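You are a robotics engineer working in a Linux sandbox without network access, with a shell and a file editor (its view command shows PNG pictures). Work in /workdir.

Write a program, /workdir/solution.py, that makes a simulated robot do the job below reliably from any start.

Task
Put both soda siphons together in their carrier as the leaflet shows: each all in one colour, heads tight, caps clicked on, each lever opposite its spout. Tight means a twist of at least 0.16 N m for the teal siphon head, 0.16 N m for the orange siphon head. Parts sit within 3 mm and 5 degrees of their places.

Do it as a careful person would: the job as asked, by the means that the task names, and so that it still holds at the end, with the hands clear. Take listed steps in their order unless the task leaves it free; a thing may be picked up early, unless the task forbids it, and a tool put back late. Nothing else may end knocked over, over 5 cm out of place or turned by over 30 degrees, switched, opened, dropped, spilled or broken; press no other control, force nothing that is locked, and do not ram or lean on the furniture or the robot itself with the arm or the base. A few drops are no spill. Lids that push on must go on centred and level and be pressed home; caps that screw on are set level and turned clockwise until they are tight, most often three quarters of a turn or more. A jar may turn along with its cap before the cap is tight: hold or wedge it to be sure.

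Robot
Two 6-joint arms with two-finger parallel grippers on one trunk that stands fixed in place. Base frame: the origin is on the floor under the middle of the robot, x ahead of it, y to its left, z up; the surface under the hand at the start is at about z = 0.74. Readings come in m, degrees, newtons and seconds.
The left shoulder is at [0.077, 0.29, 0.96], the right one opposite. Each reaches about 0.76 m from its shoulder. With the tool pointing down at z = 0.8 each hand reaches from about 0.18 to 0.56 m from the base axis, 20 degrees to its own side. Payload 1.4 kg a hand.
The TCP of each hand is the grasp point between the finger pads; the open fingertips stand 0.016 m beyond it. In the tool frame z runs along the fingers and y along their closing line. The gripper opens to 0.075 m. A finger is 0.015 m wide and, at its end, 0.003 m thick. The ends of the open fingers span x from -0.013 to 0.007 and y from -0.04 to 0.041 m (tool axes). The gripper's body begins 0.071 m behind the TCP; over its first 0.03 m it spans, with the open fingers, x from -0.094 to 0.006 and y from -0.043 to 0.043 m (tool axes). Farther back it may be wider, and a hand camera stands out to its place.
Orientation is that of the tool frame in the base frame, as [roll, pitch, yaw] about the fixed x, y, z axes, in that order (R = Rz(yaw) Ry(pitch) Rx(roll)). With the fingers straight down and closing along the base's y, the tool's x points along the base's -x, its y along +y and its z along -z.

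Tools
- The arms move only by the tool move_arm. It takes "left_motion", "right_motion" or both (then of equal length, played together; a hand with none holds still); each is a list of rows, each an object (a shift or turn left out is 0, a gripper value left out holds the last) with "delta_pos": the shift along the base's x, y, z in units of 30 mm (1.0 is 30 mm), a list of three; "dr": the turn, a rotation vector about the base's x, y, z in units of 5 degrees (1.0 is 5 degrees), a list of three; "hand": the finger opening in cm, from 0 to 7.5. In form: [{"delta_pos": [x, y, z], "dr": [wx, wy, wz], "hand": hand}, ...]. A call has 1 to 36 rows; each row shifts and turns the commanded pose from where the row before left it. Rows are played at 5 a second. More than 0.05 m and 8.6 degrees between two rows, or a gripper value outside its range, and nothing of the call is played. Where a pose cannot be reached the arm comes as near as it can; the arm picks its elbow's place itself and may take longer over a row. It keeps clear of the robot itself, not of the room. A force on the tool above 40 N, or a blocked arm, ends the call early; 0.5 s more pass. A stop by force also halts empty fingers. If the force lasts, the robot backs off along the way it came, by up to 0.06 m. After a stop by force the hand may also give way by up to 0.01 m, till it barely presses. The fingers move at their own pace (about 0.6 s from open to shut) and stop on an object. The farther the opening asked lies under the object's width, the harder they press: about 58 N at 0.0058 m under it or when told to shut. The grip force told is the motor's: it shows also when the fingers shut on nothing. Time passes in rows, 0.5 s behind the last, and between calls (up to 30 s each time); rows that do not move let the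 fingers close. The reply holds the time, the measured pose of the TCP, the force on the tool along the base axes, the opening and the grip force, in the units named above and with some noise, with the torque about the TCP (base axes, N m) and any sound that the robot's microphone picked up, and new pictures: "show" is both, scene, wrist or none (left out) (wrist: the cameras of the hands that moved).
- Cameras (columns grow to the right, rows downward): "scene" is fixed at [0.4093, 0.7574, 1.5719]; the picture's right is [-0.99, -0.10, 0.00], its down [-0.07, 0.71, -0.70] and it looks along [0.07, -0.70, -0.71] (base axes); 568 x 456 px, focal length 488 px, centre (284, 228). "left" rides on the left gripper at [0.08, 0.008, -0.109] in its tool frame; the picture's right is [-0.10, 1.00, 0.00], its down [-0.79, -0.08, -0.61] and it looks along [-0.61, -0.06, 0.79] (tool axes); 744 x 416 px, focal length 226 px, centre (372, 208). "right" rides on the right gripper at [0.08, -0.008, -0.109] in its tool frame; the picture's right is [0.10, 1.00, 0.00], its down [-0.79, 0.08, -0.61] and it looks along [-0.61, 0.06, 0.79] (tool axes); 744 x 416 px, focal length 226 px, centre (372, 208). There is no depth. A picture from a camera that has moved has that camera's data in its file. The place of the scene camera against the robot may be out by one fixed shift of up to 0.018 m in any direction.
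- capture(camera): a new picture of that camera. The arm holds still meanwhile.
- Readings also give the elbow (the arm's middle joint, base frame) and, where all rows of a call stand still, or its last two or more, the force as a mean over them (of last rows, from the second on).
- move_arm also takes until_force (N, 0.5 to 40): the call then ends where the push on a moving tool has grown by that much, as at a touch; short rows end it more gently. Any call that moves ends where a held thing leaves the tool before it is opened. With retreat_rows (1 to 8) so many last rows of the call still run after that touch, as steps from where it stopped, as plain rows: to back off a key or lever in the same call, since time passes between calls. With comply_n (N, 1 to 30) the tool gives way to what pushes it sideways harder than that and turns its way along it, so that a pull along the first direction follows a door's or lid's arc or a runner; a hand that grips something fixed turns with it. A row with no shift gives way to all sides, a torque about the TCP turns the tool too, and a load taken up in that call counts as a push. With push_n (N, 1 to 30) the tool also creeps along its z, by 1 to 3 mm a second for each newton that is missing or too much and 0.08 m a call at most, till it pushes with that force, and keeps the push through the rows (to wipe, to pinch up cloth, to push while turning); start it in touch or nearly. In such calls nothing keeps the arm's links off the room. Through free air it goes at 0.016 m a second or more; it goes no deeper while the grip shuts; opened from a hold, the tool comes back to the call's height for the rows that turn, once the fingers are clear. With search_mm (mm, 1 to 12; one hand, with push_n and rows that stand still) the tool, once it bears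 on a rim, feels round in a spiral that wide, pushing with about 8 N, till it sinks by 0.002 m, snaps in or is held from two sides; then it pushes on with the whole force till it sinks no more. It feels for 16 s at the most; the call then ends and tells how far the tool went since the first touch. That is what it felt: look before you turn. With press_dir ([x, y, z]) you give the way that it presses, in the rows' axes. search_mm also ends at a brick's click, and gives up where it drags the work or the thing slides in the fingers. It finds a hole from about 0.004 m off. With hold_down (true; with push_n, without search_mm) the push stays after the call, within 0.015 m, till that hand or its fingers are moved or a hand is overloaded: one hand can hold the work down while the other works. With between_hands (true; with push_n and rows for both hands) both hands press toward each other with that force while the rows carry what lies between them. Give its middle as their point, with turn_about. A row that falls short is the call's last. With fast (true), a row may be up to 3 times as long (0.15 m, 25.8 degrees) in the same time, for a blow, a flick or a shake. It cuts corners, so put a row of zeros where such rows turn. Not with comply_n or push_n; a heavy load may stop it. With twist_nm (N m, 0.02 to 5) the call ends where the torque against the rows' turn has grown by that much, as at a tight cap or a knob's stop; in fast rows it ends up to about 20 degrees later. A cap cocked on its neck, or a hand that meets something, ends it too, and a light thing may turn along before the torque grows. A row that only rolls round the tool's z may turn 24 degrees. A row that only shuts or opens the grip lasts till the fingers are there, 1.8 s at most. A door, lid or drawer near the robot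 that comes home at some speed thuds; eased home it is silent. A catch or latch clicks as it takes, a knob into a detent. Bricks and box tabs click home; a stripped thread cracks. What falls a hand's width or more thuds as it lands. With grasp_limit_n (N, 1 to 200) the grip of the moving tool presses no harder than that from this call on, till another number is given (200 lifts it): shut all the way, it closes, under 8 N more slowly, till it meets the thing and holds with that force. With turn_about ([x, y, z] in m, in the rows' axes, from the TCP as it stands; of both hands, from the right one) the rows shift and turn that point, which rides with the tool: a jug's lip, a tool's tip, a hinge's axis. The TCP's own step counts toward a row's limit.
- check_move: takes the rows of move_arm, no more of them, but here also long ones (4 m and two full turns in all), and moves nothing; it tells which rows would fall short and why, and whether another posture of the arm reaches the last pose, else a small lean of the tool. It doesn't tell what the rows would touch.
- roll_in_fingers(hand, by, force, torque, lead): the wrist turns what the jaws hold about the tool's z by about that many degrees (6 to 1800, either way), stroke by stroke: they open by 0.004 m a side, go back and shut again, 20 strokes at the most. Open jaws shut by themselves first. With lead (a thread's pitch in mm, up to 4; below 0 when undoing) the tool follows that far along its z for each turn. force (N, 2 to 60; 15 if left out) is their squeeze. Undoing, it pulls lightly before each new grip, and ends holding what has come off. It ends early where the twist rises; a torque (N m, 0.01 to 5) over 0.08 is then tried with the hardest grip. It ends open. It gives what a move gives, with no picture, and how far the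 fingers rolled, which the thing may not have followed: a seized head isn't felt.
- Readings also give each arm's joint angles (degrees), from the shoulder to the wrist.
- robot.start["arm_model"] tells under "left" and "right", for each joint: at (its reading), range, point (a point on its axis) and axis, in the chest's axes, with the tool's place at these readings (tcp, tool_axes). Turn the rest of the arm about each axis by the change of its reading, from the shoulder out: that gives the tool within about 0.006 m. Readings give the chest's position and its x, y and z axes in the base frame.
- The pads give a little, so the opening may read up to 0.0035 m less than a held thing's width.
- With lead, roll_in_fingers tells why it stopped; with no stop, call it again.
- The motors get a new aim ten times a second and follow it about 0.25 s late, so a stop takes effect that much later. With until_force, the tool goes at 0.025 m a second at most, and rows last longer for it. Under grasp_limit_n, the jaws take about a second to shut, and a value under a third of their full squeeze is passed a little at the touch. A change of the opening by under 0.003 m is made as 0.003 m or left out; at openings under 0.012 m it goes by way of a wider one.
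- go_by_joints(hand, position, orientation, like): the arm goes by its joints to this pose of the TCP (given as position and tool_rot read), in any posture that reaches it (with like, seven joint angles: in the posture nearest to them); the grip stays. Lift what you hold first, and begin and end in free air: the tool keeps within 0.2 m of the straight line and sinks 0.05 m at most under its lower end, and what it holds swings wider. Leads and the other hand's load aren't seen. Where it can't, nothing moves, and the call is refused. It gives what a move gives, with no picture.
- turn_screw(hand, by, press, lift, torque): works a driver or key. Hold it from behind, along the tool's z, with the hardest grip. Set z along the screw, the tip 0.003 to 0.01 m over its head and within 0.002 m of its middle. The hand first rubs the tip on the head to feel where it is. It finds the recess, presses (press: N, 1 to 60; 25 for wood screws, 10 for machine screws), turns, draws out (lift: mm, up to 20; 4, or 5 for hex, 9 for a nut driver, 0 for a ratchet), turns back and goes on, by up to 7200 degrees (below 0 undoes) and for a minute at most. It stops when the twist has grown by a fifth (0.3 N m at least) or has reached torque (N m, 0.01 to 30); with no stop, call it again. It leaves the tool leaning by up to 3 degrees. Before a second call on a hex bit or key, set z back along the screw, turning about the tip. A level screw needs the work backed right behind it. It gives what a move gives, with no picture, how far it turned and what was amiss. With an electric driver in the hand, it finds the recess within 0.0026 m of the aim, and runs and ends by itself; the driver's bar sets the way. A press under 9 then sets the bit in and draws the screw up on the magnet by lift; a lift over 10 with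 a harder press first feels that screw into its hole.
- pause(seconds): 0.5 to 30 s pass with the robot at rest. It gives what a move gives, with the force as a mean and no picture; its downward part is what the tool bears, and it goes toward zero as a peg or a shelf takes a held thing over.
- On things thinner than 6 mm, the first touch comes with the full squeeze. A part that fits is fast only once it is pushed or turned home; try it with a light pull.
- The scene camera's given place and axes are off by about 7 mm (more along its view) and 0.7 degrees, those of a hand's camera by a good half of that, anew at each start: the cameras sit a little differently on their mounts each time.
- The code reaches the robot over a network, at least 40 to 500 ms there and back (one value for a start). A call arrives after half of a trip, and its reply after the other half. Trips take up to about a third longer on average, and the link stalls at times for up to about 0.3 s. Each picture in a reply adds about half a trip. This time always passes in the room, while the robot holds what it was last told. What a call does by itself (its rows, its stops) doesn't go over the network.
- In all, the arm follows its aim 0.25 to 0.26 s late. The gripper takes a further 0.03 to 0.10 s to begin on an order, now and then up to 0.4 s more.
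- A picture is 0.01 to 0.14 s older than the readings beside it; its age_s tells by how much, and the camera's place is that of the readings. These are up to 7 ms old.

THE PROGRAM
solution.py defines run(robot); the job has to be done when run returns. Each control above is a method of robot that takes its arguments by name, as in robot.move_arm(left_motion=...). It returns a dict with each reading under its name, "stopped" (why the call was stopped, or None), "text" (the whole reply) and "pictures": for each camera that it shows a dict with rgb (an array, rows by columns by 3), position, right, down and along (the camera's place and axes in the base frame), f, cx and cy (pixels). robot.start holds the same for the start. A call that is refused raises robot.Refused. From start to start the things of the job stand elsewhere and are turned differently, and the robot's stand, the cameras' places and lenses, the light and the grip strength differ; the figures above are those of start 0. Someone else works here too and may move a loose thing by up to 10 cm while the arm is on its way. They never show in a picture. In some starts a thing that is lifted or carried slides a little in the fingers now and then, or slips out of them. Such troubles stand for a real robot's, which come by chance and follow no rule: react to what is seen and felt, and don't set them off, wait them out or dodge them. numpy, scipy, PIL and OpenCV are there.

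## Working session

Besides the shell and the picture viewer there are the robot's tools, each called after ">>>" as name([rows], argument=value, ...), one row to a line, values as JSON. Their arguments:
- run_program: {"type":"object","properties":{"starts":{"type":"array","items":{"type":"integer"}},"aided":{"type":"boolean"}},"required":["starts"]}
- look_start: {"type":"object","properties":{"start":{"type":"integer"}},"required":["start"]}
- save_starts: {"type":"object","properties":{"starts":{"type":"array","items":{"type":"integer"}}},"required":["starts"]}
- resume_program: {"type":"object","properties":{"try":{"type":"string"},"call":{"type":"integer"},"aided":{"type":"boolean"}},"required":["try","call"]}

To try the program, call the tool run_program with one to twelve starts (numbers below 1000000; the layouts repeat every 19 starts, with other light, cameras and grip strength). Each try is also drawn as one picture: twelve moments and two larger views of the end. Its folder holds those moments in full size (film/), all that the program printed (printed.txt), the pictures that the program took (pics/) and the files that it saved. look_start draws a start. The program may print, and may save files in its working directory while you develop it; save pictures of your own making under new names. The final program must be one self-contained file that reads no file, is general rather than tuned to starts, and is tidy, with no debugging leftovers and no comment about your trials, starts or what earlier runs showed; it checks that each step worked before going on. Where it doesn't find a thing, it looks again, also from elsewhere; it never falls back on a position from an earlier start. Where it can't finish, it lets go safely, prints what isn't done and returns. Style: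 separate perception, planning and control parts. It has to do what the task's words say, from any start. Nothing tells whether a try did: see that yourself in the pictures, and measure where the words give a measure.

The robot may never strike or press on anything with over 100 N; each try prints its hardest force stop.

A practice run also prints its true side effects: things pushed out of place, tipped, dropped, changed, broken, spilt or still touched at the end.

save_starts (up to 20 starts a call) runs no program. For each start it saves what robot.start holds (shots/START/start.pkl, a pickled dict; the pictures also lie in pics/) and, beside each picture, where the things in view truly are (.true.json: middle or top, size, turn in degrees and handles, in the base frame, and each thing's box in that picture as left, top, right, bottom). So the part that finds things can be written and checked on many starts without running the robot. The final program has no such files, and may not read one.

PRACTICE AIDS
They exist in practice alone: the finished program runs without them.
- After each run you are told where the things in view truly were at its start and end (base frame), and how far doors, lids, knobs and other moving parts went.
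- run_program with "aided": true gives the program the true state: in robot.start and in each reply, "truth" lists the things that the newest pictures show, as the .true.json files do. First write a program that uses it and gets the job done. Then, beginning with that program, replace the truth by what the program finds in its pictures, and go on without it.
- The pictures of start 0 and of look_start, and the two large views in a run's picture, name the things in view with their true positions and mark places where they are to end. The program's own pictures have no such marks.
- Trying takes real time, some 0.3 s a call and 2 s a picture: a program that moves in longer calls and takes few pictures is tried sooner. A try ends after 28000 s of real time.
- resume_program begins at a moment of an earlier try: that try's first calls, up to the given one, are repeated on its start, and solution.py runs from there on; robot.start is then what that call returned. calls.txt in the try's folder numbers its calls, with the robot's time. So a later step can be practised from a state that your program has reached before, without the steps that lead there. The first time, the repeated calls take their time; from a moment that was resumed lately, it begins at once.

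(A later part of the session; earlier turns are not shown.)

```bash
cd /workdir && cat src/plan.py
```

```text
# ======================================================================================
# Planning: free space
# ======================================================================================

PARKED = np.array([0, -20, 105, 55, 0, 0]) * DEG


def balls(points, radius):
    return np.column_stack([points, np.full(len(points), radius)])


# The arm as balls (middle, radius); parts far from the fingertips are given some room to spare.
LINK_BALLS = [(joint, balls(np.linspace(a, b, 2 + int(norm(np.subtract(b, a)) / 35)) * MM, (radius + 8) * MM))
              for joint, a, b, radius in RODS]
BODY_BALLS = np.vstack([balls(thin_out(np.minimum(PALM.skin, (9, 9, -0.071)), 0.018), 9 * MM), balls(thin_out(CAMERA_BODY.skin, 0.009), 3 * MM)])
FINGER_SKIN = FINGERS[1].skin
FINGER_BALLS = np.vstack([balls(thin_out(FINGER_SKIN[FINGER_SKIN[:, 2] > -0.015], 0.004), 0),
                          balls(thin_out(FINGER_SKIN[FINGER_SKIN[:, 2] <= -0.015], 0.012), 3 * MM)])


def hand_balls(gap):
    """The hand's balls at one gap of its fingers, or at each of many."""
    finger = FINGER_BALLS + np.multiply.outer(gap, [(0, 0.5, 0, 0)])
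    return np.concatenate([np.broadcast_to(BODY_BALLS, np.shape(gap) + BODY_BALLS.shape), finger, finger * (1, -1, 1, 1)], -2)


def room_distance(points):
    """The distance to the table and the robot's own stand."""
    x, y, z = np.moveaxis(points, -1, 0)
    stand = np.max([x - 0.17, abs(y) - 0.45, z - 0.885], 0)
    return np.min([z - TABLE, stand, np.hypot(x + 0.07, y) - 0.06], 0)


def obstacles_for(world, hand, but=()):
    """The wall and the things that a hand doesn't carry, as (shape, pose, margin)."""
    return [(WALL, shift(y=world.table_edge), 0)] + [(thing.shape, thing.T, 0.01 if thing is world.leaflet else 0)
                                                     for thing in world.known() if thing not in but and not thing.rides_on(hand)]


def clearance(hand, readings, gap, obstacles, load=None):
    """How far the arm and its load keep from everything at each of these readings, up to 4 cm."""
    frames, groups = hand.frames(readings), [*LINK_BALLS, (6, hand_balls(gap))]
    if load is not None:
        groups.append((6, balls(carry(inverse(hand.T) @ load.T, thin_out(load.shape.skin, 0.008)), 0)))
    points = np.hstack([carry(frames[:, joint], own[..., :3]) for joint, own in groups])
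    radii = np.hstack([own[..., 3] + np.zeros((len(frames), 1)) for _, own in groups])
    gaps = np.minimum(room_distance(points) - radii, 0.04)
    for shape, T, margin in obstacles:
        offsets = points - carry(T, shape.middle)
        near = np.einsum('...i,...i', offsets, offsets) < (shape.radius + margin + radii + gaps) ** 2
        if near.any():
            gaps[near] = np.minimum(gaps[near], shape.distance(carry(inverse(T), points[near])) - radii[near] - margin)
    return gaps.min(1)


def ramp(room, ample):
    """A cost that is 0 where there is ample room, and 1 where there is none."""
    return np.maximum(1 - room / ample, 0) ** 2


def strain(readings, margin=3 * DEG):
    """How awkward postures are; infinite out of reach."""
    room = np.nan_to_num(np.minimum(readings - JOINT_LOW, JOINT_HIGH - readings), nan=0.0)
    cost = (2 * ramp(room, 25 * DEG) + 8 * ramp(room, 9 * DEG)).sum(-1) + (readings[..., 4] / (80 * DEG)) ** 2 + 9 * ramp(room[..., 4], 33 * DEG)
    return np.where(room.min(-1) > margin, cost, np.inf)


def span(a, b):
    """About how far the hand travels between two postures."""
    return norm((b - a) * (0.55, 0.55, 0.45, 0.27, 0.22, 0.12), axis=-1)


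def find_route(world, hand, goal, gap):
    """Postures that lead from the present one to the goal by free straight lines, or None."""
    obstacles, load = obstacles_for(world, hand) + world.other(hand).bodies(), world.load_of(hand)
    ends = np.array([hand.reading, goal])
    at_ends = clearance(hand, ends, gap, obstacles, load)
    if clearance(hand, ends[1:], gap, world.other(hand).bodies())[0] < 0:
        return None

    def free(a, b, ample):
        path = np.linspace(a, b, 2 + int(span(a, b) / 0.012))
        need = np.minimum((at_ends[:, None] - 2 * MM + 8 * ample * span(ends[:, None], path)).min(0), ample)
        return (clearance(hand, path, gap, obstacles, load) >= need).all()

    tools = hand.frames(ends)[:, 6]
    inward = unit((hand.foot.T[:3, 3] - tools[:, :3, 3]) * (1, 1, 0))
    nodes = np.vstack([ends, *(hand.readings_for(pose(back * inward + up * UP) @ tools)
                               for up in (0.04, 0.1, 0.18) for back in (0, 0.08, 0.18)),
                       *(ends - (0, lift * DEG, 0, 0, 0, 0) for lift in (12, 30))])
    chance, centres = np.random.default_rng(0), np.vstack([ends, (ends.mean(0) + PARKED) / 2])
    for extra, ample in ((0, 0.025), (25, 0.025), (10, 0.012)):
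        nodes = np.vstack([nodes, chance.normal(np.repeat(centres, extra, 0), 18 * DEG)])
        nodes = np.vstack([ends, nodes[2:][np.isfinite(strain(nodes[2:]))]])
        lengths, checked = span(nodes[:, None], nodes) + 0.05, set()
        while True:
            distances, before = dijkstra(lengths, indices=1, return_predecessors=True)
            if np.isinf(distances[0]):
                break
            chain = [0]
            while chain[-1] != 1:
                chain.append(before[chain[-1]])
            blocked = next((pair for pair in zip(chain, chain[1:])
                            if pair not in checked and (checked.add(pair) or not free(*nodes[list(pair)], ample))), None)
            if blocked is None:
                return nodes[chain[1:]]
            lengths[blocked] = lengths[blocked[::-1]] = np.inf
    return None


def parking_posture(world, hand):
    """A posture drawn back from the work, and turned outward as far as the wall leaves room."""
    postures = PARKED + np.outer(np.arange(30, -6, -5) * DEG * np.sign(FEET[hand.side][1]), np.eye(6)[0])
    return postures[np.argmax(np.minimum(clearance(hand, postures, 0.075, obstacles_for(world, hand)), 0.022))]


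def find_viewpoint(world, hand, points, across=None, also_clear=(), nearest=0.19, least_drop=0.0, chance=None):
    """A posture from which the hand's camera has the points in plain sight, best square to the direction `across`.

    With `chance`, a random generator, it isn't always the same one.
    """
    target, mount = points.mean(0), inverse(hand.T) @ hand.camera.T
    bearing, drop, distance, aside = np.array(list(itertools.product(
        np.arange(-120, 121, 12) * DEG, np.array([15, 27, 40, 55, 70]) * DEG, nearest * np.array([1, 1.25, 1.6, 2.1]),
        np.array([-30, 0, 30]) * DEG))).T
    sights = np.column_stack([np.cos(bearing) * np.cos(drop), np.sin(bearing) * np.cos(drop), -np.sin(drop)])
    tools = tool_pose(target - distance[:, None] * sights, bearing + aside, 75 * DEG - drop) @ pose(-mount[:3, 3])
    readings = hand.readings_for(tools)
    costs = strain(readings) / 2 + 2 * distance / nearest + span(hand.reading, readings) + abs(aside) / 2 + drop
    costs += 12 * np.maximum(least_drop - drop, 0) + (0 if chance is None else chance.normal(0, 0.7, len(costs)))
    if across is not None:
        costs += 6 * (sights @ across) ** 2
    bodies = obstacles_for(world, hand) + world.other(hand).bodies()
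    opaque = [(shape, T, margin) for shape, T, margin in bodies if shape.distance(carry(inverse(T), points)).min() > 3 * MM]
    for k in np.argsort(costs)[:min(300, np.isfinite(costs).sum())]:
        eye = (tools[k] @ mount)[:3, 3]
        hidden = np.any([shape.hides(carry(inverse(T), points), carry(inverse(T), eye), margin) for shape, T, margin in opaque], 0)
        if hidden.mean() < 0.3 and clearance(hand, readings[[k]], hand.gap, bodies + list(also_clear))[0] > 0.02:
            return readings[k]
    return None


# ======================================================================================
# Planning: grasps, and places to take hold anew
# ======================================================================================

# Bands to grip, the better one first: the heights that the fingers keep between, the width, and
# the z on the pads at which the part's axis passes (all in mm).
BANDS = {'bottle': [(118, 137, 31.6, 3)], 'seal': [(7.5, 15, 27, 10)], 'tube': [(131, 142, 18, 9), (95, 126, 8, 12)],
         'head': [(38, 47, 33.2, 9), (6, 29, 41.4, 6)], 'pin': [(21, 32, 15.6, 10), (3, 19, 11.6, 10)],
         'cap': [(4, 22, 33, 6), (2, 15, 33, 10)]}
SPINS, LEANS = np.arange(0, 360, 15) * DEG, np.arange(-180, 180, 7.5) * DEG
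FLATS = SPINS[1::2]  # a cap has twelve flats; held by its corners, it would roll between the fingers
OPENING, PINCH_OPENING, PINCH_RISE = 0.016, 0.011, 0.04


@functools.cache
def grasps_of(kind):
    """The ways to hold a kind of part: the tool's poses in the part's frame, the widths and what each costs."""
    shape, grasps = part_shape(kind, ''), []
    tip = np.array([(FINGER_NEAR, 0, 16), (-4.4, 0, 16), (-9.7, 0, 12), (-16, 0, 3)]) * MM
    for (rank, band), lean in itertools.product(enumerate(BANDS[kind]), LEANS):
        low, high, width, depth = np.multiply(band, MM)
        G = tool_pose((0, 0, 0), 0, lean) @ shift(MM, 0, -depth)
        heights = carry(G, tip)[:, 2]
        G = shift(z=low - heights.min() if abs(lean) < 91 * DEG else high - heights.max()) @ G
        axis = np.outer(np.arange(low, high, MM / 2), UP)
        touch = (FINGERS[1].distance(carry(inverse(G), axis) + (0, MM, 0)) < 0).sum() * MM / 2
        spun = turn('z', FLATS if kind == 'cap' else SPINS[:1 if kind in ROUND else None]) @ G
        hand = np.vstack([hand_balls(width + 0.004), hand_balls(width + OPENING)[len(BODY_BALLS):]])
        gaps = (shape.distance(carry(spun, hand[:, :3])) - hand[:, 3]).min(1)
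        metal = np.min([solid.distance(carry(spun, hand[:, :3])).min(1) for solid in shape.solids[1:]] + [np.ones(len(spun))], 0)
        if touch > 3.5 * MM:
            costs = 0.5 * rank + 3 * MM / touch + ramp(metal, 0.008)
            grasps += [(T, width, cost) for T, gap, cost in zip(spun, gaps, costs) if gap > 1.2 * MM]
    return [np.array(column) for column in zip(*grasps)]


@functools.cache
def surface_of(kind):
    """Spots that lie close together all over a kind of part, and the normals there."""
    shape = part_shape(kind, '')
    cell = min(shape.radius / 15, 2.5 * MM)
    grid = np.stack(np.meshgrid(*map(np.arange, shape.skin.min(0) - cell, shape.skin.max(0) + cell, [cell] * 3)), -1).reshape(-1, 3)
    spots = grid[abs(shape.distance(grid) - cell / 2) < cell / 2]
    normals = unit(np.column_stack([shape.distance(spots + step) - shape.distance(spots - step) for step in np.eye(3) * MM]))
    return spots - normals * shape.distance(spots)[:, None], normals


def pinches(part, tools, spare):
    """Where fingers meet a part if they shut from these poses and are so much bigger: both spots, and how squarely they are opposite."""
    spots, normals = surface_of(part.kind)
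    x, y, z = np.moveaxis(carry(inverse(tools) @ part.T, spots), -1, 0) / MM
    far_edge = np.interp(z, *np.array(FINGER)[::-1, :2].T)
    on_pad = np.max([x - FINGER_NEAR, far_edge - x, z - FINGER[0][0]], 0) < spare / MM
    reaches = np.where(on_pad, [y, -y], -99)
    weights = np.exp(np.maximum(reaches - reaches.max(2, keepdims=True), -9) / 0.3)
    ends, outward = weights @ spots / weights.sum(2, keepdims=True), unit(weights @ normals)
    return carry(part.T, ends[0]), carry(part.T, ends[1]), (unit(ends - ends[::-1]) * outward).sum(2).min(0)


def free_spots(world, part):
    """Places on the table, within easy reach, with room for a part and a hand around it."""
    spots = np.array(list(itertools.product(np.arange(0.3, 0.53, 0.025), np.arange(max(-0.5, world.table_edge + 0.12), 0.45, 0.025),
                                             [TABLE + 0.01])))
    room = np.min([thing.shape.distance(carry(inverse(thing.T), spots)) for thing in world.known() if thing is not part], 0)
    chosen = []
    for k in np.argsort(-np.minimum(room, 0.12) + 0.01 * abs(spots[:, 1])):
        if room[k] > part.shape.radius / 2 + 0.035 and all(norm(spots[k] - other) > 0.07 for other in chosen):
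            chosen.append(spots[k])
    return chosen[:12]


def table_poses(world, part):
    """For each free spot and way to rest there, the poses of the part that look alike."""
    rests = []
    for lean, spins in RESTS[part.kind]:
        if lean == 0 or part.kind in ('head', 'tube') or part.upset and part.T[2, 2] < math.cos(lean * DEG) + 0.5:
            yaws = SPINS[:1] if lean == 0 and part.kind in ROUND else SPINS[::2]
            rests += [turn('z', yaw) @ resting(part.shape, lean, spin) for spin in spins or [0] for yaw in yaws]
    return [shift(*spot[:2]) @ rest @ alike(part) for spot in free_spots(world, part) for rest in rests]


def alike(part):
    return turn('z', SPINS[:None if part.kind in ROUND else 1])


def in_the_way(world, hand, part):
    """What a hand has to keep clear of when it takes a part or puts it down, with the other arm drawn back."""
    other = world.other(hand)
    return obstacles_for(world, hand, [part]) + [(shape, T, margin + 0.02) for shape, T, margin in other.bodies(parking_posture(world, other))]


class Leg:
    """One hand at one place of a part: the part's pose, the tool's pose on it, and the width there."""

    def __init__(self, hand, place, grasp, width, rise, at_goal=False, makeshift=False):
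        self.hand, self.place, self.grasp, self.width, self.rise = hand, place, grasp, width, rise
        self.at_goal, self.makeshift = at_goal, makeshift
        self.gap = width + (PINCH_OPENING if makeshift else OPENING)

    @property
    def tool(self):
        return self.place @ self.grasp

    def crowding(self, part, obstacles, least=2 * MM):
        """A cost for how near the hand comes to things on its way down and up, and its fingers to spouts and levers."""
        readings = self.hand.readings_for(shift(z=np.linspace(0.004, self.rise, 5)) @ self.tool)
        obstacles = [*obstacles, (part.shape, self.place, -MM if self.makeshift else -3 * MM)]
        room = min(clearance(self.hand, readings, self.gap, obstacles))
        metal = [carry(T, solid.skin) for shape, T, _ in obstacles for solid in shape.solids
                 if solid.colour == 'steel' and norm(T[:3, 3] - self.tool[:3, 3]) < 0.16]
        if metal and room > least:
            tools = shift(z=np.arange(0, self.rise, 3 * MM)) @ self.tool
            room = min(room, *(finger.distance(carry(inverse(tools @ shift(y=sign * self.gap / 2)), np.vstack(metal))).min() - MM
                               for sign, finger in FINGERS.items()))
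        return 3 * ramp(room, 0.008) if room > least else math.inf


def awkwardness(hand, tools, rises, margin=3 * DEG):
    """The mean strain at tool poses and so high above them."""
    costs = strain(hand.readings_for(tools), margin)
    near = np.isfinite(costs)
    costs[near] += strain(hand.readings_for(shift(z=np.broadcast_to(rises, len(tools))[near]) @ tools[near]), margin)
    return costs / 2


def rate_pinches(hand, part, tools, obstacles):
    """Centres makeshift grasps on the part; gives them with their widths and costs. Those that won't do cost much, so they can be bettered."""
    (a, b, square), deep_square = pinches(part, tools, MM), pinches(part, tools, -2 * MM)[2]
    middles, closing = (a + b) / 2, tools[:, :3, 1]
    tools = tools @ shift(y=((middles - tools[:, :3, 3]) * closing).sum(1))
    widths = ((a - b) * closing).sum(1)
    gaps, squares = widths + PINCH_OPENING, np.array([square, deep_square, widths / (norm(a - b, axis=1) + 1e-6)])
    costs = (4 * (1 - squares) + 40 * np.maximum(0.87 - squares, 0)).sum(0) + (norm(middles - part.middle, axis=1) + widths) / part.shape.radius
    rooms = [clearance(hand, np.nan_to_num(hand.readings_for(shift(z=2 * MM) @ tools)), gaps, obstacles)]
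    for height in (0.003, 0.01, 0.02):
        fingers = carry(inverse(part.T) @ shift(z=height) @ tools, hand_balls(gaps)[:, len(BODY_BALLS):, :3])
        rooms.append(part.shape.distance(fingers).min(1) + 2 * MM)
    costs += sum(3 * ramp(room, 0.008) + 2 * np.maximum(0.004 - room, 0) / MM for room in rooms) + 4 * (gaps / 0.07) ** 6
    return tools, widths, costs + 2 * closing[:, 2] ** 2 + awkwardness(hand, tools, PINCH_RISE)


def makeshift_leg(world, part, also_clear=()):
    """A way to pinch a part that lies too awkwardly for a proper grasp, or None. The best of many chance tries are varied in rounds."""
    chance, options, pad = np.random.default_rng(0), [], shift(MM, 0, -0.011)
    spots = carry(part.T, surface_of(part.kind)[0])
    for hand in world.hands.values():
        obstacles = [*in_the_way(world, hand, part), *also_clear]
        bearings, tilts, rolls = chance.uniform((-70, 0, -120), (70, 90, 120), (40000, 3)).T * DEG
        tools = tool_pose(chance.choice(spots, len(tilts)), heading(part.middle - hand.foot.T[:3, 3]) + bearings, tilts, rolls) @ pad
        for kept in (80, 50, 40, 30, 20, 10, 10, 10):
            above = carry(tools, BODY_BALLS[::4, :3])[..., 2].min(1) > TABLE
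            tools = tools[above & np.isfinite(awkwardness(hand, tools, PINCH_RISE))][:2400]
            if not len(tools):
                break
            rated = (rate_pinches(hand, part, own, obstacles) for own in np.array_split(tools, 1 + len(tools) // 100))
            tools, widths, costs = map(np.concatenate, zip(*rated))
            best = np.argsort(costs)[:kept]
            legs = [Leg(hand, part.T, inverse(part.T) @ tools[k], widths[k], PINCH_RISE, makeshift=True) for k in best[:3]]
            options += [(cost + leg.crowding(part, obstacles), leg) for cost, leg in zip(costs[best], legs)]
            changes = chance.normal(0, six(1.5 * MM, 3 * DEG), (15, len(best), 6)) * np.linspace(0, 1.5, 15)[:, None, None]
            tools = np.tile(tools[best], (15, 1, 1)) @ inverse(pad) @ displacement(changes.reshape(-1, 6)) @ pad
    cost, leg = min(options, key=lambda option: option[0], default=(math.inf, None))
    return leg if cost < 20 else None


class Transfer:
    """The ways to bring a part from where it is (station 0) to its goal (station 1), perhaps by stations on the table."""
    REGRASP = 4.0

    def __init__(self, world, part, goals, rises, tables=(), also_clear=()):
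        self.part, self.hands = part, list(world.hands.values())
        self.obstacles = {hand: [*in_the_way(world, hand, part), *also_clear] for hand in self.hands}
        self.grasps, self.widths, grasp_costs = grasps_of(part.kind)
        self.held = None
        if part.parent in self.hands:
            self.grasps = np.concatenate([self.grasps, [inverse(part.T) @ part.parent.T]])
            self.widths, grasp_costs = np.append(self.widths, part.parent.gap), np.append(grasp_costs, 0)
            self.held = 2 * (len(self.grasps) - 1) + self.hands.index(part.parent)
        stations = [(part.T @ alike(part))[:None if self.held is None else 0], goals, *tables]
        self.places, self.stations = np.concatenate(stations), np.repeat(range(len(stations)), [len(own) for own in stations])
        self.rises = np.append(rises, np.full(len(tables), 0.045))[self.stations]

        ups = self.places[:, 2, :3]
        slant, pitch = ups @ self.grasps[:, :3, 1].T, ups @ self.grasps[:, :3, 2].T
        camera_low = self.places[:, 2, 3:] + ups @ carry(self.grasps, (0.09, 0, -0.102)).T
        likely = (abs(slant) < np.where(abs(ups[:, 2:]) < 0.5, 0.75, 0.2)) & (camera_low > TABLE + 0.005) & (self.lowest() > TABLE - 2 * MM)
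        likely[:, len(grasps_of(part.kind)[0]):] = True
        place, grasp = np.nonzero(likely & (pitch < 0.1))
        costs = grasp_costs[grasp] / 2 + 5 * slant[place, grasp] ** 2 + 0.4 * (1 + pitch[place, grasp])
        strains = np.vstack([np.column_stack([
            awkwardness(hand, self.places[p] @ self.grasps[g], self.rises[p], (4 if self.held is None else 2) * DEG) for hand in self.hands])
            for p, g in np.array_split(np.array([place, grasp]), 1 + len(place) // 20000, axis=1)])
        costs = costs[:, None] + strains * np.where(self.stations[place, None] == 1, 1.3, 0.8)
        if part.pinched and tables:
            costs[(self.stations[place] == 1) & (grasp >= len(grasps_of(part.kind)[0]))] = np.inf
        edge, side = np.nonzero(np.isfinite(costs))
        self.place, self.hold, self.cost = place[edge], 2 * grasp[edge] + side, costs[edge, side]
        self.station, self.checked = self.stations[self.place], np.zeros(len(edge), bool)

    def lowest(self):
        """How low the open hand comes at each place with each grasp."""
        levels, level = np.unique(self.places[:, 2].round(5), axis=0, return_inverse=True)
        own = hand_balls(self.widths + OPENING)
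        points = carry(self.grasps, own[..., :3])
        return np.array([(points @ row[:3] - own[..., 3]).min(1) + row[3] for row in levels])[level.ravel()]

    def leg(self, edge):
        place, (grasp, side) = self.place[edge], divmod(self.hold[edge], 2)
        return Leg(self.hands[side], self.places[place], self.grasps[grasp], self.widths[grasp], self.rises[place], self.station[edge] == 1)

    def check(self, edge):
        leg = self.leg(edge)
        self.cost[edge] += leg.crowding(self.part, self.obstacles[leg.hand], 0 if self.hold[edge] == self.held else 2 * MM)
        self.checked[edge] = True

    def easiest_take(self):
        """The easiest way to get hold of the part where it is, or None."""
        edges = np.nonzero(self.station == 0)[0]
        while np.isfinite(self.cost[edges]).any():
            edge = edges[self.cost[edges].argmin()]
            if self.checked[edge]:
                return self.leg(edge)
            self.check(edge)
        return None

    def best_leg(self):
        """What to do next on the cheapest way: where to take the part, or where to put it if it is held."""
        while True:
            left = np.full(self.stations.max() + 2, np.inf)
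            left[1] = 0
            for _ in range(4):
                putting, onward = self.cost + left[self.station], np.full(2 * len(self.grasps), np.inf)
                np.minimum.at(onward, self.hold, putting)
                taking = np.where(self.hold == self.held, np.inf, self.cost + onward[self.hold] + self.REGRASP)
                np.minimum.at(left, self.station, taking)
            chain, options = [], np.nonzero(self.station == 0 if self.held is None else self.hold == self.held)[0]
            holding = self.held is not None
            while not (chain and self.station[chain[-1]] == 1):
                totals = (self.cost + left[self.station] if holding else taking)[options]
                if not np.isfinite(totals).any() or len(chain) > 10:
                    return None
                chain.append(options[totals.argmin()])
                if not self.checked[chain[-1]]:
                    ranked = options[np.argsort(totals)[:np.isfinite(totals).sum()]]
                    for edge in ranked[~self.checked[ranked]][:6]:
                        self.check(edge)
                    break
                options = np.nonzero(self.station == self.station[chain[-1]] if holding else self.hold == self.hold[chain[-1]])[0]
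                holding = not holding
            else:
                self.chain, self.total = chain, sum(self.cost[chain])
                return self.leg(chain[0])


def any_take(world, part, also_clear=()):
    """A way to get hold of a part on the table, a proper one if there is one; or None."""
    return (Transfer(world, part, part.T[None], (0.045, 0.045), also_clear=also_clear).easiest_take()
            or makeshift_leg(world, part, also_clear))


def next_leg(world, part, goals, rises):
    """The next leg of a part's way; straight to the goal unless that is too awkward, or the hold a makeshift one."""
    direct = Transfer(world, part, goals, rises)
    if direct.held is None and direct.easiest_take() is None:
        return None
    leg = None if direct.held is not None and part.pinched else direct.best_leg()
    if leg is not None and direct.total < Transfer.REGRASP + 2:
        return leg
    tables = table_poses(world, part)
    return Transfer(world, part, goals, rises, tables).best_leg() if tables else leg


# ======================================================================================
# Planning: turning a head on its bottle
# ======================================================================================

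class Sweep:
    """A hand that grips a head from the side, just above its spout, and swings about its axis between two bearings."""
    LEAN, LOWEST, OPEN = 75 * DEG, 0.041, 0.047

    def __init__(self, head, hand, first=0.0, last=0.0):
        self.head, self.hand, self.first, self.last = head, hand, first, last

    def tool(self, bearing, lift=0.0):
        grasp = tool_pose((0, 0, 0), 0, self.LEAN) @ shift(MM, 0, -0.009)
        height = self.LOWEST + lift - carry(grasp, (FINGER_NEAR * MM, 0, 0.016))[2]
        return pose(self.head.T[:3, 3]) @ turn('z', bearing) @ shift(z=height) @ grasp

    def bearing(self):
        return heading(self.hand.T[:2, 2])


def find_sweep(world, head):
    """The widest easy swing that either hand can make about a head, or None."""
    bearings, options = np.arange(110, -111, -5) * DEG, []
    for hand in world.hands.values():
        sweep = Sweep(head, hand)
        readings = hand.readings_for(sweep.tool(bearings, -0.004))
        costs = np.maximum(strain(readings), strain(hand.readings_for(sweep.tool(bearings, 0.035))))
        reached = np.isfinite(costs)
        if reached.any():
            room = clearance(hand, readings[reached], Sweep.OPEN, obstacles_for(world, hand, [head]))
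            costs[reached] += np.where(room > 0.012, 0, np.inf)
        for first, steps in itertools.product(range(len(bearings)), range(6, 25)):
            if first + steps < len(bearings):
                worst = costs[first:first + steps + 1].max()
                options.append((steps / 24 - 0.2 * worst - 1.5 * max(worst - 0.8, 0), hand, bearings[first], bearings[first + steps]))
    worth, *sweep = max(options, key=lambda option: option[0])
    return Sweep(head, *sweep) if np.isfinite(worth) else None
```

```bash
cd /workdir && cat src/world.py
```

```text
# ======================================================================================
# Perception: the joint estimate
# ======================================================================================

class Belief:
    """Small corrections x to all frames and to the arms' readings, with their joint covariance P."""

    def __init__(self):
        self.x, self.P = np.zeros(0), np.zeros((0, 0))

    def add(self, spreads, means=0.0):
        slot = slice(len(self.x), len(self.x) + len(spreads))
        self.x, self.P = np.append(self.x, np.zeros(len(spreads)) + means), np.pad(self.P, (0, len(spreads)))
        self.P[slot, slot] = np.diag(np.square(spreads))
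        return slot

    def weigh(self, prior, J, info, pull):
        """One Gauss-Newton step from `prior` with evidence on J x. Returns the covariance that would follow."""
        PJ = self.P @ J.T
        gain = np.linalg.solve((np.eye(len(J)) + info @ J @ PJ).T, PJ.T).T
        self.x = prior + gain @ (pull + info @ J @ (self.x - prior))
        P = self.P - gain @ info @ PJ.T
        return (P + P.T) / 2

    def observe(self, J, miss, spread):
        info = np.diag(1 / np.square(spread))
        self.P = self.weigh(self.x, J, info, info @ miss)

    def rewrite(self, slot, rows):
        """The corrections in a slot become the given mix of all the old ones."""
        self.P[slot] = rows @ self.P
        self.P[:, slot] = self.P @ rows.T


def six(shifts, turns):
    return np.r_[np.broadcast_to(shifts, 3), np.broadcast_to(turns, 3)]


class Frame:
    """A pose that is known only roughly, and rides on a parent frame or on the base."""

    def __init__(self, belief, local=np.eye(4), spread=np.zeros(6), parent=None):
        self.belief, self.local, self.parent = belief, local, parent
        self.slot = belief.add(spread)

    @property
    def T(self):
        own = self.local @ displacement(self.belief.x[self.slot])
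        return own if self.parent is None else self.parent.T @ own

    def jacobian(self):
        """The frame's twist in the base frame for each unit of the belief's corrections."""
        J = np.zeros((6, len(self.belief.x))) if self.parent is None else self.parent.jacobian()
        J[:, self.slot] += adjoint(self.T)
        return J

    def against(self, other, point):
        """The same for a point of this frame, less that of another frame."""
        return adjoint(pose(-point)) @ (self.jacobian() - (0 if other is None else other.jacobian()))

    def doubt(self, other, point):
        """The spread of the frame's pose against another frame, along the base's axes."""
        J = self.against(other, point)
        return np.sqrt(abs(((J @ self.belief.P) * J).sum(1)))

    def put(self, T, parent=None):
        """Gives the frame a new mean pose and parent; what is known of its error stays."""
        self.parent, self.local = parent, T if parent is None else inverse(parent.T) @ T
        self.belief.x[self.slot] = 0

    def take_over(self, frame, parent=None):
        """Takes a frame's present pose and error, and from now on rides on `parent`."""
        J = frame.against(parent, np.zeros(3))
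        self.put(frame.T, parent)
        self.belief.rewrite(self.slot, adjoint(inverse(self.T)) @ J)

    def rides_on(self, other):
        return self.parent is not None and (self.parent is other or self.parent.rides_on(other))


class Thing(Frame):
    """A part or fixture. Its play is how it can shift and turn unseen: along the base's axes, or a holding tool's."""
    SLIDES, LOOSE, SNUG = six((MM, MM, 0), (0, 0, 1.5 * DEG)), six(MM, 2 * DEG), six((0.2 * MM, 0.2 * MM, 0.05 * MM), 0.1 * DEG)
    IN_GRIP = six((MM, 0.15 * MM, MM), (0.5 * DEG, 2 * DEG, 0.5 * DEG))

    def __init__(self, belief, kind, colour):
        super().__init__(belief)
        self.kind, self.colour, self.shape = kind, colour, part_shape(kind, colour)
        self.name, self.play = f'{colour} {kind}', self.SLIDES
        self.found = False  # its pose is known
        self.missed = False  # the last good look didn't show it there
        self.upset = False  # it may rest in an unusual way
        self.pinched = False  # it was last taken by a makeshift grasp
        self.berths = []  # the holes that it may have dropped into: each a thing, and a pose on that

    @property
    def middle(self):
        return carry(self.T, self.shape.middle)

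    def attach(self, parent, play):
        """From now on the thing rides on another frame, or on the base."""
        self.take_over(self, parent)
        self.play = play

    def reset(self, T, spread, play, parent=None, camera=None):
        """Starts afresh with the thing at T. If a camera saw it there on the table, it shares that camera's error."""
        self.put(T, parent)
        J = np.zeros((6, len(self.belief.x)))
        if camera is not None:
            ray, seen = T[:3, 3] - camera.T[:3, 3], camera.against(None, T[:3, 3])
            J[:3], J[5] = seen[:3] - np.outer(ray / min(ray[2], -0.3 * norm(ray)), seen[2]), seen[5]
            J[2] = 0
        self.belief.rewrite(self.slot, adjoint(pose(R=T[:3, :3].T)) @ J)
        self.loosen(spread)
        self.found, self.missed, self.play = True, False, play

    def loosen(self, spread, pivot=None):
        """Adds to the error, along the axes of the pose `pivot` and about its origin. Spin is tracked only on the table."""
        A = adjoint(inverse(self.T) @ (pose(self.middle) if pivot is None else pivot))
        A[5] *= self.kind not in ROUND and self.parent is None
        self.belief.P[self.slot, self.slot] += (A * np.square(spread)) @ A.T

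    def shake(self, amount=1.0):
        """Allows for so much of its play."""
        self.loosen(amount * self.play, self.parent.T if isinstance(self.parent, Hand) else None)

    def lose(self):
        self.attach(None, self.SLIDES)
        self.found, self.upset = False, True

    def supports(self):
        """The things under this one, from the top down."""
        return [self.parent, *self.parent.supports()] if isinstance(self.parent, Thing) else []

    def expect(self, T, spread, frame=None):
        """Takes as evidence that the thing lies at T, a pose that rides on `frame`."""
        self.belief.observe(self.against(frame, T[:3, 3]), mismatch(self.T, T), spread)


class Hand(Frame):
    """Where a tool truly is: the readings, with offsets, give and backlash in the joints, and some wobble."""
    WOBBLE, BACKLASH = six(0.5 * MM, 0.1 * DEG), 0.15 * DEG
    # For each joint: a fixed offset, give under the arm's weight, slack taken up by weight, and by the last move.
    TYPICAL = np.array([[0, 0, 0, 0, 0, 0], [0, .05, .1, .2, .3, 0], [0, 0, 0, 0, .08, .16], [-.14, -.06, -.02, -.02, -.06, -.06]]) * DEG
    SPREADS = np.array([[1, 1, 1.5, 2.5, 2.5, 2.5], [0, .03, .08, .2, .3, 0], [0, 0, 0, .1, .05, .05], [.05] * 6]) * DEG
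    JOINT_SIGNS = {'left': (-1, 1, 1, 1, 1, 1), 'right': (1, 1, 1, 1, -1, -1)}

    def __init__(self, belief, side, reply):
        self.side, self.name = side, f'{side} hand'
        self.foot = Frame(belief, pose(FEET[side]), six(8 * MM, DEG))
        self.errors = belief.add(self.SPREADS.ravel(), self.TYPICAL.ravel())
        self.belief, self.parent, self.slot = belief, self.foot, belief.add(self.WOBBLE)
        self.gap, self.last_way = reply[f'{side}_finger_gap'], np.zeros(6)
        self.take(self.joints_in(reply))
        read = pose(FEET[side]) @ forward(self.reading)
        self.camera = Frame(belief, inverse(read) @ camera_pose(reply['pictures'][side]), six((3 * MM, 3 * MM, 5 * MM), 0.4 * DEG), self)
        self.fingers = [Finger(self, sign) for sign in FINGERS]
        belief.observe(self.against(None, read[:3, 3])[:3], np.zeros(3), np.full(3, 8 * MM))

    def joints_in(self, reply):
        """The joint readings, refined by the reading of the tool's pose."""
        q = (np.delete(reply[f'{self.side}_joint angles'], 2) - (0, 0, 0, 0, 90, 0)) * self.JOINT_SIGNS[self.side] * DEG
        R = Rotation.from_euler('xyz', reply[f'{self.side}_tool_rot'], degrees=True).as_matrix()
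        T, frames = pose(np.subtract(reply[f'{self.side}_position'], FEET[self.side]), R), joint_frames(q)
        weights = six(DEG / MM, 1)
        J = joint_twists(frames, T[:3, 3]) * weights[:, None]
        return q + np.linalg.solve(J.T @ J + np.eye(6), J.T @ (weights * mismatch(frames[6], T)))

    def causes_at(self, q):
        torques = weight_torques(q)
        return np.array([np.ones(6), torques, np.tanh(torques / 0.05), self.last_way])

    def take(self, reading):
        self.reading, self.causes = reading, self.causes_at(reading)

    def offsets(self, causes):
        return (causes * self.belief.x[self.errors].reshape(4, 6)).sum(0)

    def follow(self, reply, path=None):
        """Takes in new readings, after a move along `path` or after holding still."""
        self.gap, reading = reply[f'{self.side}_finger_gap'], self.joints_in(reply)
        travel = abs(reading - self.reading).max()
        if path is None and travel < 0.15 * DEG:
            return
        q = self.reading
        for later in [] if path is None else path:
            later = np.where(abs(later - reading) > DEG, later, q)
            self.last_way, q = np.clip(self.last_way + (later - q) / self.BACKLASH, -1, 1), later
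        self.last_way = np.clip(self.last_way + (reading - q) / self.BACKLASH, -1, 1)
        self.take(reading)
        self.forget_wobble(0.96 * math.exp(-travel / (8 * DEG)))

    def forget_wobble(self, kept):
        self.belief.x[self.slot] *= kept
        self.belief.rewrite(self.slot, kept * np.eye(len(self.belief.x))[self.slot])
        self.belief.P[self.slot, self.slot] += (1 - kept ** 2) * np.diag(self.WOBBLE ** 2)

    @property
    def joints(self):
        return self.reading + self.offsets(self.causes)

    @property
    def local(self):
        return forward(self.joints)

    def frames(self, readings):
        """The true frames of the joints and the tool at other readings."""
        return self.foot.T @ joint_frames(readings + self.offsets(self.causes))

    def readings_for(self, tools):
        """The readings at which the tool truly is at these poses, or NaN."""
        return joints_for(inverse(self.foot.T) @ tools @ displacement(-self.belief.x[self.slot])) - self.offsets(self.causes)

    def jacobian(self):
        J = super().jacobian()
        J[:, self.errors] += np.tile(joint_twists(self.frames(self.reading), np.zeros(3)), 4) * self.causes.ravel()
        return J

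    def bodies(self, reading=None):
        """The arm's own (shape, pose, margin), as it may hide things or be in the way."""
        frames = self.frames(self.reading if reading is None else reading)
        T = frames[6] @ displacement(self.belief.x[self.slot])
        return ([(shape, T @ shift(y=sign * self.gap / 2), 1.5 * MM) for sign, shape in FINGERS.items()]
                + [(PALM, T, 3 * MM), (CAMERA_BODY, T, 3 * MM)] + [(shape, frames[joint], 8 * MM) for joint, shape in LINKS])


class Finger:
    """An empty finger, whose outline tells how the camera sits on the hand."""

    def __init__(self, hand, sign):
        self.hand, self.sign, self.shape, self.jacobian = hand, sign, FINGERS[sign], hand.jacobian

    @property
    def T(self):
        return self.hand.T @ shift(y=self.sign * self.hand.gap / 2)


class Sighting:
    """What one view tells of one thing."""
    POINT_NOISE, EDGE_BIAS, SHAPE_ERROR = 0.3, 0.2, six(0.12 * MM, 0.15 * DEG)

    def __init__(self, view, thing):
        self.view, self.thing = view, thing
        self.outline = outline = Outline(view, thing.shape, thing.T)
        self.foreshortened = False  # a tube's swing between the fingers hardly shows in their own camera
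        if isinstance(thing, Thing) and thing.parent is not None:
            outline.keep(outline.colours != 'steel')
            self.foreshortened = thing.kind == 'tube' and thing.parent.name == f'{view.name} hand'
        if isinstance(thing, Finger) and len(outline):
            backdrop = sample(view.light, outline.across(np.array([10.0])))[:, 0]
            outline.keep(outline.rim & (outline.local[:, 2] > -0.044) & (backdrop > 110))

    def seek(self, P, narrowing):
        """Looks for the outline as far off as it may be. Returns the widest reach, in pixels."""
        outline, T = self.outline, self.thing.T
        outline.pixels = self.view.project(carry(T, outline.local))[0]
        self.J = self.thing.jacobian() - self.view.camera.jacobian()
        slopes = outline.slopes(self.view, T)[1]
        spreads = np.sqrt(abs(((slopes @ (self.J @ P @ self.J.T)) * slopes).sum(1)))
        self.reach = np.clip(np.minimum(3 * spreads + 1, 18) * narrowing, 1.8, None)
        self.offsets, self.clear = outline.seek_edge(self.view, self.reach)
        wide = (self.reach > 5) & ~np.isin(outline.colours, GREYS)
        if wide.any():
            offsets, clear = outline.seek_colour(self.view, self.reach)
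            self.offsets[wide], self.clear[wide] = offsets[wide], clear[wide]
        return self.reach.max()

    def evidence(self, sharpness):
        """Information on the thing's twist against the camera, and the pull on it, less what may be bias."""
        T = self.thing.T
        moved, slopes = self.outline.slopes(self.view, T)
        self.misses = self.offsets - moved
        weights = self.clear / (1 + (self.misses * sharpness / self.reach) ** 2) ** 2
        weights *= min(1, self.outline.spacing / 4) / (self.POINT_NOISE * np.maximum(1, self.reach / 3)) ** 2
        A = np.column_stack([slopes, self.outline.rim])
        bias = np.diag([0] * 6 + [self.EDGE_BIAS])
        bias[:6, :6] = adjoint(pose(carry(T, self.outline.local.mean(0)))) * self.SHAPE_ERROR
        if self.foreshortened:
            bias = np.column_stack([bias, np.append(adjoint(self.thing.parent.T)[:, 4] * 10 * DEG, 0)])
        info, pull = A.T @ (A * weights[:, None]), A.T @ (weights * self.misses)
        lessen = np.linalg.inv(np.eye(7) + info @ bias @ bias.T)
        return (lessen @ info)[:6, :6], (lessen @ pull)[:6]

    def judge(self):
        """How long the visible rim is, and how much of it has the right colour inside and an edge on it."""
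        outline = self.outline
        main = outline.rim & (outline.colours != 'steel')
        self.length = main.sum() * outline.spacing
        inside = outline.within(self.view, np.array([-3.5, -1.5, 0.5])).max(1) > 0.4
        self.coloured = inside[main].mean() if main.any() else 0
        depths = self.view.project(carry(self.thing.T, outline.local))[1]
        self.edged = ((self.clear > 0.1) & (abs(self.misses) < 0.6 + 0.3 * MM * self.view.f / depths))[main].mean() if main.any() else 0
        self.telling = self.length > 45
        self.agrees = self.coloured > 0.55 and self.edged > 0.3
        self.proves = self.agrees and self.length > 20 and (self.edged > 0.5 or outline.colours[0] not in GREYS)


class World:
    """All that is believed about the things and the hands, and the latest views of them."""
    MEMORY = 14

    def __init__(self, reply):
        self.belief = belief = Belief()
        self.hands = {side: Hand(belief, side, reply) for side in FEET}
        self.cameras = {side: hand.camera for side, hand in self.hands.items()}
        self.cameras['scene'] = Frame(belief, camera_pose(reply['pictures']['scene']), six(14 * MM, 0.6 * DEG))
        self.balances = {name: grey_balance(reply['pictures'][name]) for name in self.cameras}
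        self.table_edge = -0.47  # the y of the table's right edge, behind which stands a wall; near till it is seen
        self.views, self.spare_frames = [], [Frame(belief) for _ in range(self.MEMORY)]
        self.leaflet, self.carrier, self.stand = (Thing(belief, *pair) for pair in
                                                  (('leaflet', 'paper'), ('carrier', 'wood'), ('stand', 'brown')))
        self.bottles, self.heads, self.caps = ([Thing(belief, kind, colour) for colour in ('teal', 'orange')]
                                               for kind in ('bottle', 'head', 'cap'))
        self.seals, self.pins, self.tubes = ([Thing(belief, *pair) for _ in range(2)] for pair in
                                             (('seal', 'red'), ('pin', 'brass'), ('tube', 'white')))
        self.things = [self.leaflet, self.carrier, *self.bottles, self.stand, *self.tubes, *self.heads, *self.caps,
                       *self.seals, *self.pins]
        for tube, sign in zip(self.tubes, (1, -1)):
            tube.berths.append((self.stand, shift(sign * STAND_HOLE, 0, STAND_FLOOR)))
        self.first_guess = belief.x.copy(), belief.P.copy()

    def known(self):
        return [thing for thing in self.things if thing.found and all(support.found for support in thing.supports())]

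    def other(self, hand):
        return next(other for other in self.hands.values() if other is not hand)

    def load_of(self, hand):
        return next((thing for thing in self.known() if thing.parent is hand), None)

    def loads(self):
        return [thing for thing in self.known() if isinstance(thing.parent, Hand)]

    def view_of(self, name, picture):
        return View(name, picture, self.cameras[name], self.balances[name])

    def robot_bodies(self, view):
        if view.robot_cover is not None:
            return view.robot_bodies
        return [body for side, hand in self.hands.items() for body in hand.bodies()
                if side != view.name or body[0] in (PALM, *FINGERS.values())]

    def remember(self, view):
        """Notes with a view where the camera and the robot were, so that it can be searched later."""
        frame = self.spare_frames.pop() if self.spare_frames else self.views.pop(0).camera
        frame.take_over(view.camera)
        view.camera, view.T, view.robot_bodies = frame, frame.T, self.robot_bodies(view)
        view.hands = {hand: (hand.reading, hand.causes, hand.gap) for hand in self.hands.values()}
        view.robot_cover = np.zeros(view.size[::-1], np.uint8)
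        for shape, T, _ in view.robot_bodies:
            view.paint(view.robot_cover, shape.solids, T)
        self.views.append(view)

    def sightings(self, view, things):
        sightings = [Sighting(view, thing) for thing in things]
        bodies = [(thing.shape, thing.T, MM) for thing in self.known()] + self.robot_bodies(view)
        if any(isinstance(thing, Finger) for thing in things):
            bodies = [(shape, T, 0) for shape, T, _ in bodies]
        drop_hidden(view, [sighting.outline for sighting in sightings], bodies)
        return [sighting for sighting in sightings if len(sighting.outline) > 5]

    def fit(self, view, things, prior=None):
        """Moves the belief till the outlines of the things lie on the picture's edges."""
        belief = self.belief
        prior = belief.x.copy() if prior is None else prior
        narrowing, reach, sightings = 1.0, math.inf, []
        while reach > 1.8:
            view.T = view.camera.T
            if reach > 4:
                sightings = self.sightings(view, things)
            if not sightings:
                return {}
            reach = max(sighting.seek(belief.P, narrowing) for sighting in sightings)
            narrowing *= 0.55
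            J = np.vstack([sighting.J for sighting in sightings])
            for sharpness in (1.5, 2.5, 3):
                infos, pulls = zip(*(sighting.evidence(sharpness) for sighting in sightings))
                P = belief.weigh(prior, J, block_diag(*infos), np.concatenate(pulls))
                view.T = view.camera.T
        belief.P = P
        for sighting in sightings:
            sighting.judge()
        return {sighting.thing: sighting for sighting in sightings}

    def aim(self, view, things):
        """Fits a camera whose direction is still rough: first tries turns of it for the best overlap of colours."""
        prior = self.belief.x.copy()
        steps = np.arange(-10, 10.1, 1.25) * DEG
        turns = np.array(list(itertools.product(steps, steps, steps[::4] * 0.8)))
        scores = np.zeros(len(turns))
        view.T = view.camera.T
        for thing in things:
            points = carry(thing.T, thing.shape.skin[::len(thing.shape.skin) // 60])
            seen = carry(pose(R=Rotation.from_rotvec(-turns).as_matrix()) @ inverse(view.T), points)
            pixels = view.centre + view.f * seen[..., :2] / np.maximum(seen[..., 2:], 1e-3)
            blurred = cv2.GaussianBlur(view.masks[thing.colour], (0, 0), 2)
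            scores += (sample(blurred, pixels) / 255 * view.shows(pixels, seen[..., 2])).sum(1) * (thing.colour not in GREYS)
        best = turns[np.argmax(scores - 0.03 * (norm(turns, axis=1) / DEG) ** 2)]
        info = np.eye(3) / (0.3 * DEG) ** 2
        self.belief.weigh(prior, view.camera.jacobian()[3:], info, info @ view.T[:3, :3] @ best)
        return self.fit(view, things, prior)

    def track(self, view):
        """Fits a view. A thing that fits badly may have shifted; one that isn't there is left out and marked as missed."""
        belief = self.belief
        things = [thing for thing in self.known() if thing is not self.leaflet]
        fit = self.aim if view.camera.doubt(self.cameras['scene'], view.T[:3, 3])[3:].max() > DEG else self.fit
        x, P = belief.x.copy(), belief.P.copy()

        def attempt(shifted, absent):
            belief.x, belief.P = x.copy(), P.copy()
            for thing in shifted:
                thing.shake(5)
            return fit(view, [thing for thing in things if thing not in absent])

        first = attempt([], [])
        doubtful = [thing for thing, sighting in first.items() if sighting.telling and sighting.edged < 0.65]
        second = attempt(doubtful, []) if doubtful else {}
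        shifted = [thing for thing in doubtful if thing in second and second[thing].edged > max(first[thing].edged + 0.2, 0.55)]
        best = {thing: second[thing] if thing in shifted else first[thing] for thing in first}
        absent = [thing for thing, sighting in best.items() if not sighting.agrees]
        for thing, sighting in best.items():
            if sighting.telling:
                by_edges = thing.parent is None or thing.colour in GREYS and not thing.supports()
                thing.missed = not sighting.agrees if by_edges else sighting.coloured < 0.45
        return attempt(shifted, absent) if doubtful or absent else first

    def take_in(self, view, with_fingers=False):
        if with_fingers and view.name in self.hands:
            self.fit(view, self.hands[view.name].fingers)
        sightings = self.track(view)
        self.remember(view)
        return sightings

    def go_over(self):
        """Fits the latest views anew, starting from the present estimate, so that no early mistake lingers in it."""
        belief, views, (x, P) = self.belief, self.views, self.first_guess
        self.views, self.spare_frames = [], self.spare_frames + [view.camera for view in views]
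        belief.P, pull = P.copy(), np.linalg.pinv(P) @ (x - belief.x)
        for thing in self.known():
            thing.shake(8)
        for view in views:
            for hand, state in view.hands.items():
                hand.reading, hand.causes, hand.gap = state
                hand.forget_wobble(0)
            view.camera, view.robot_cover = self.cameras[view.name], None
            self.take_in(view, with_fingers=True)
        belief.x += belief.P @ pull
```

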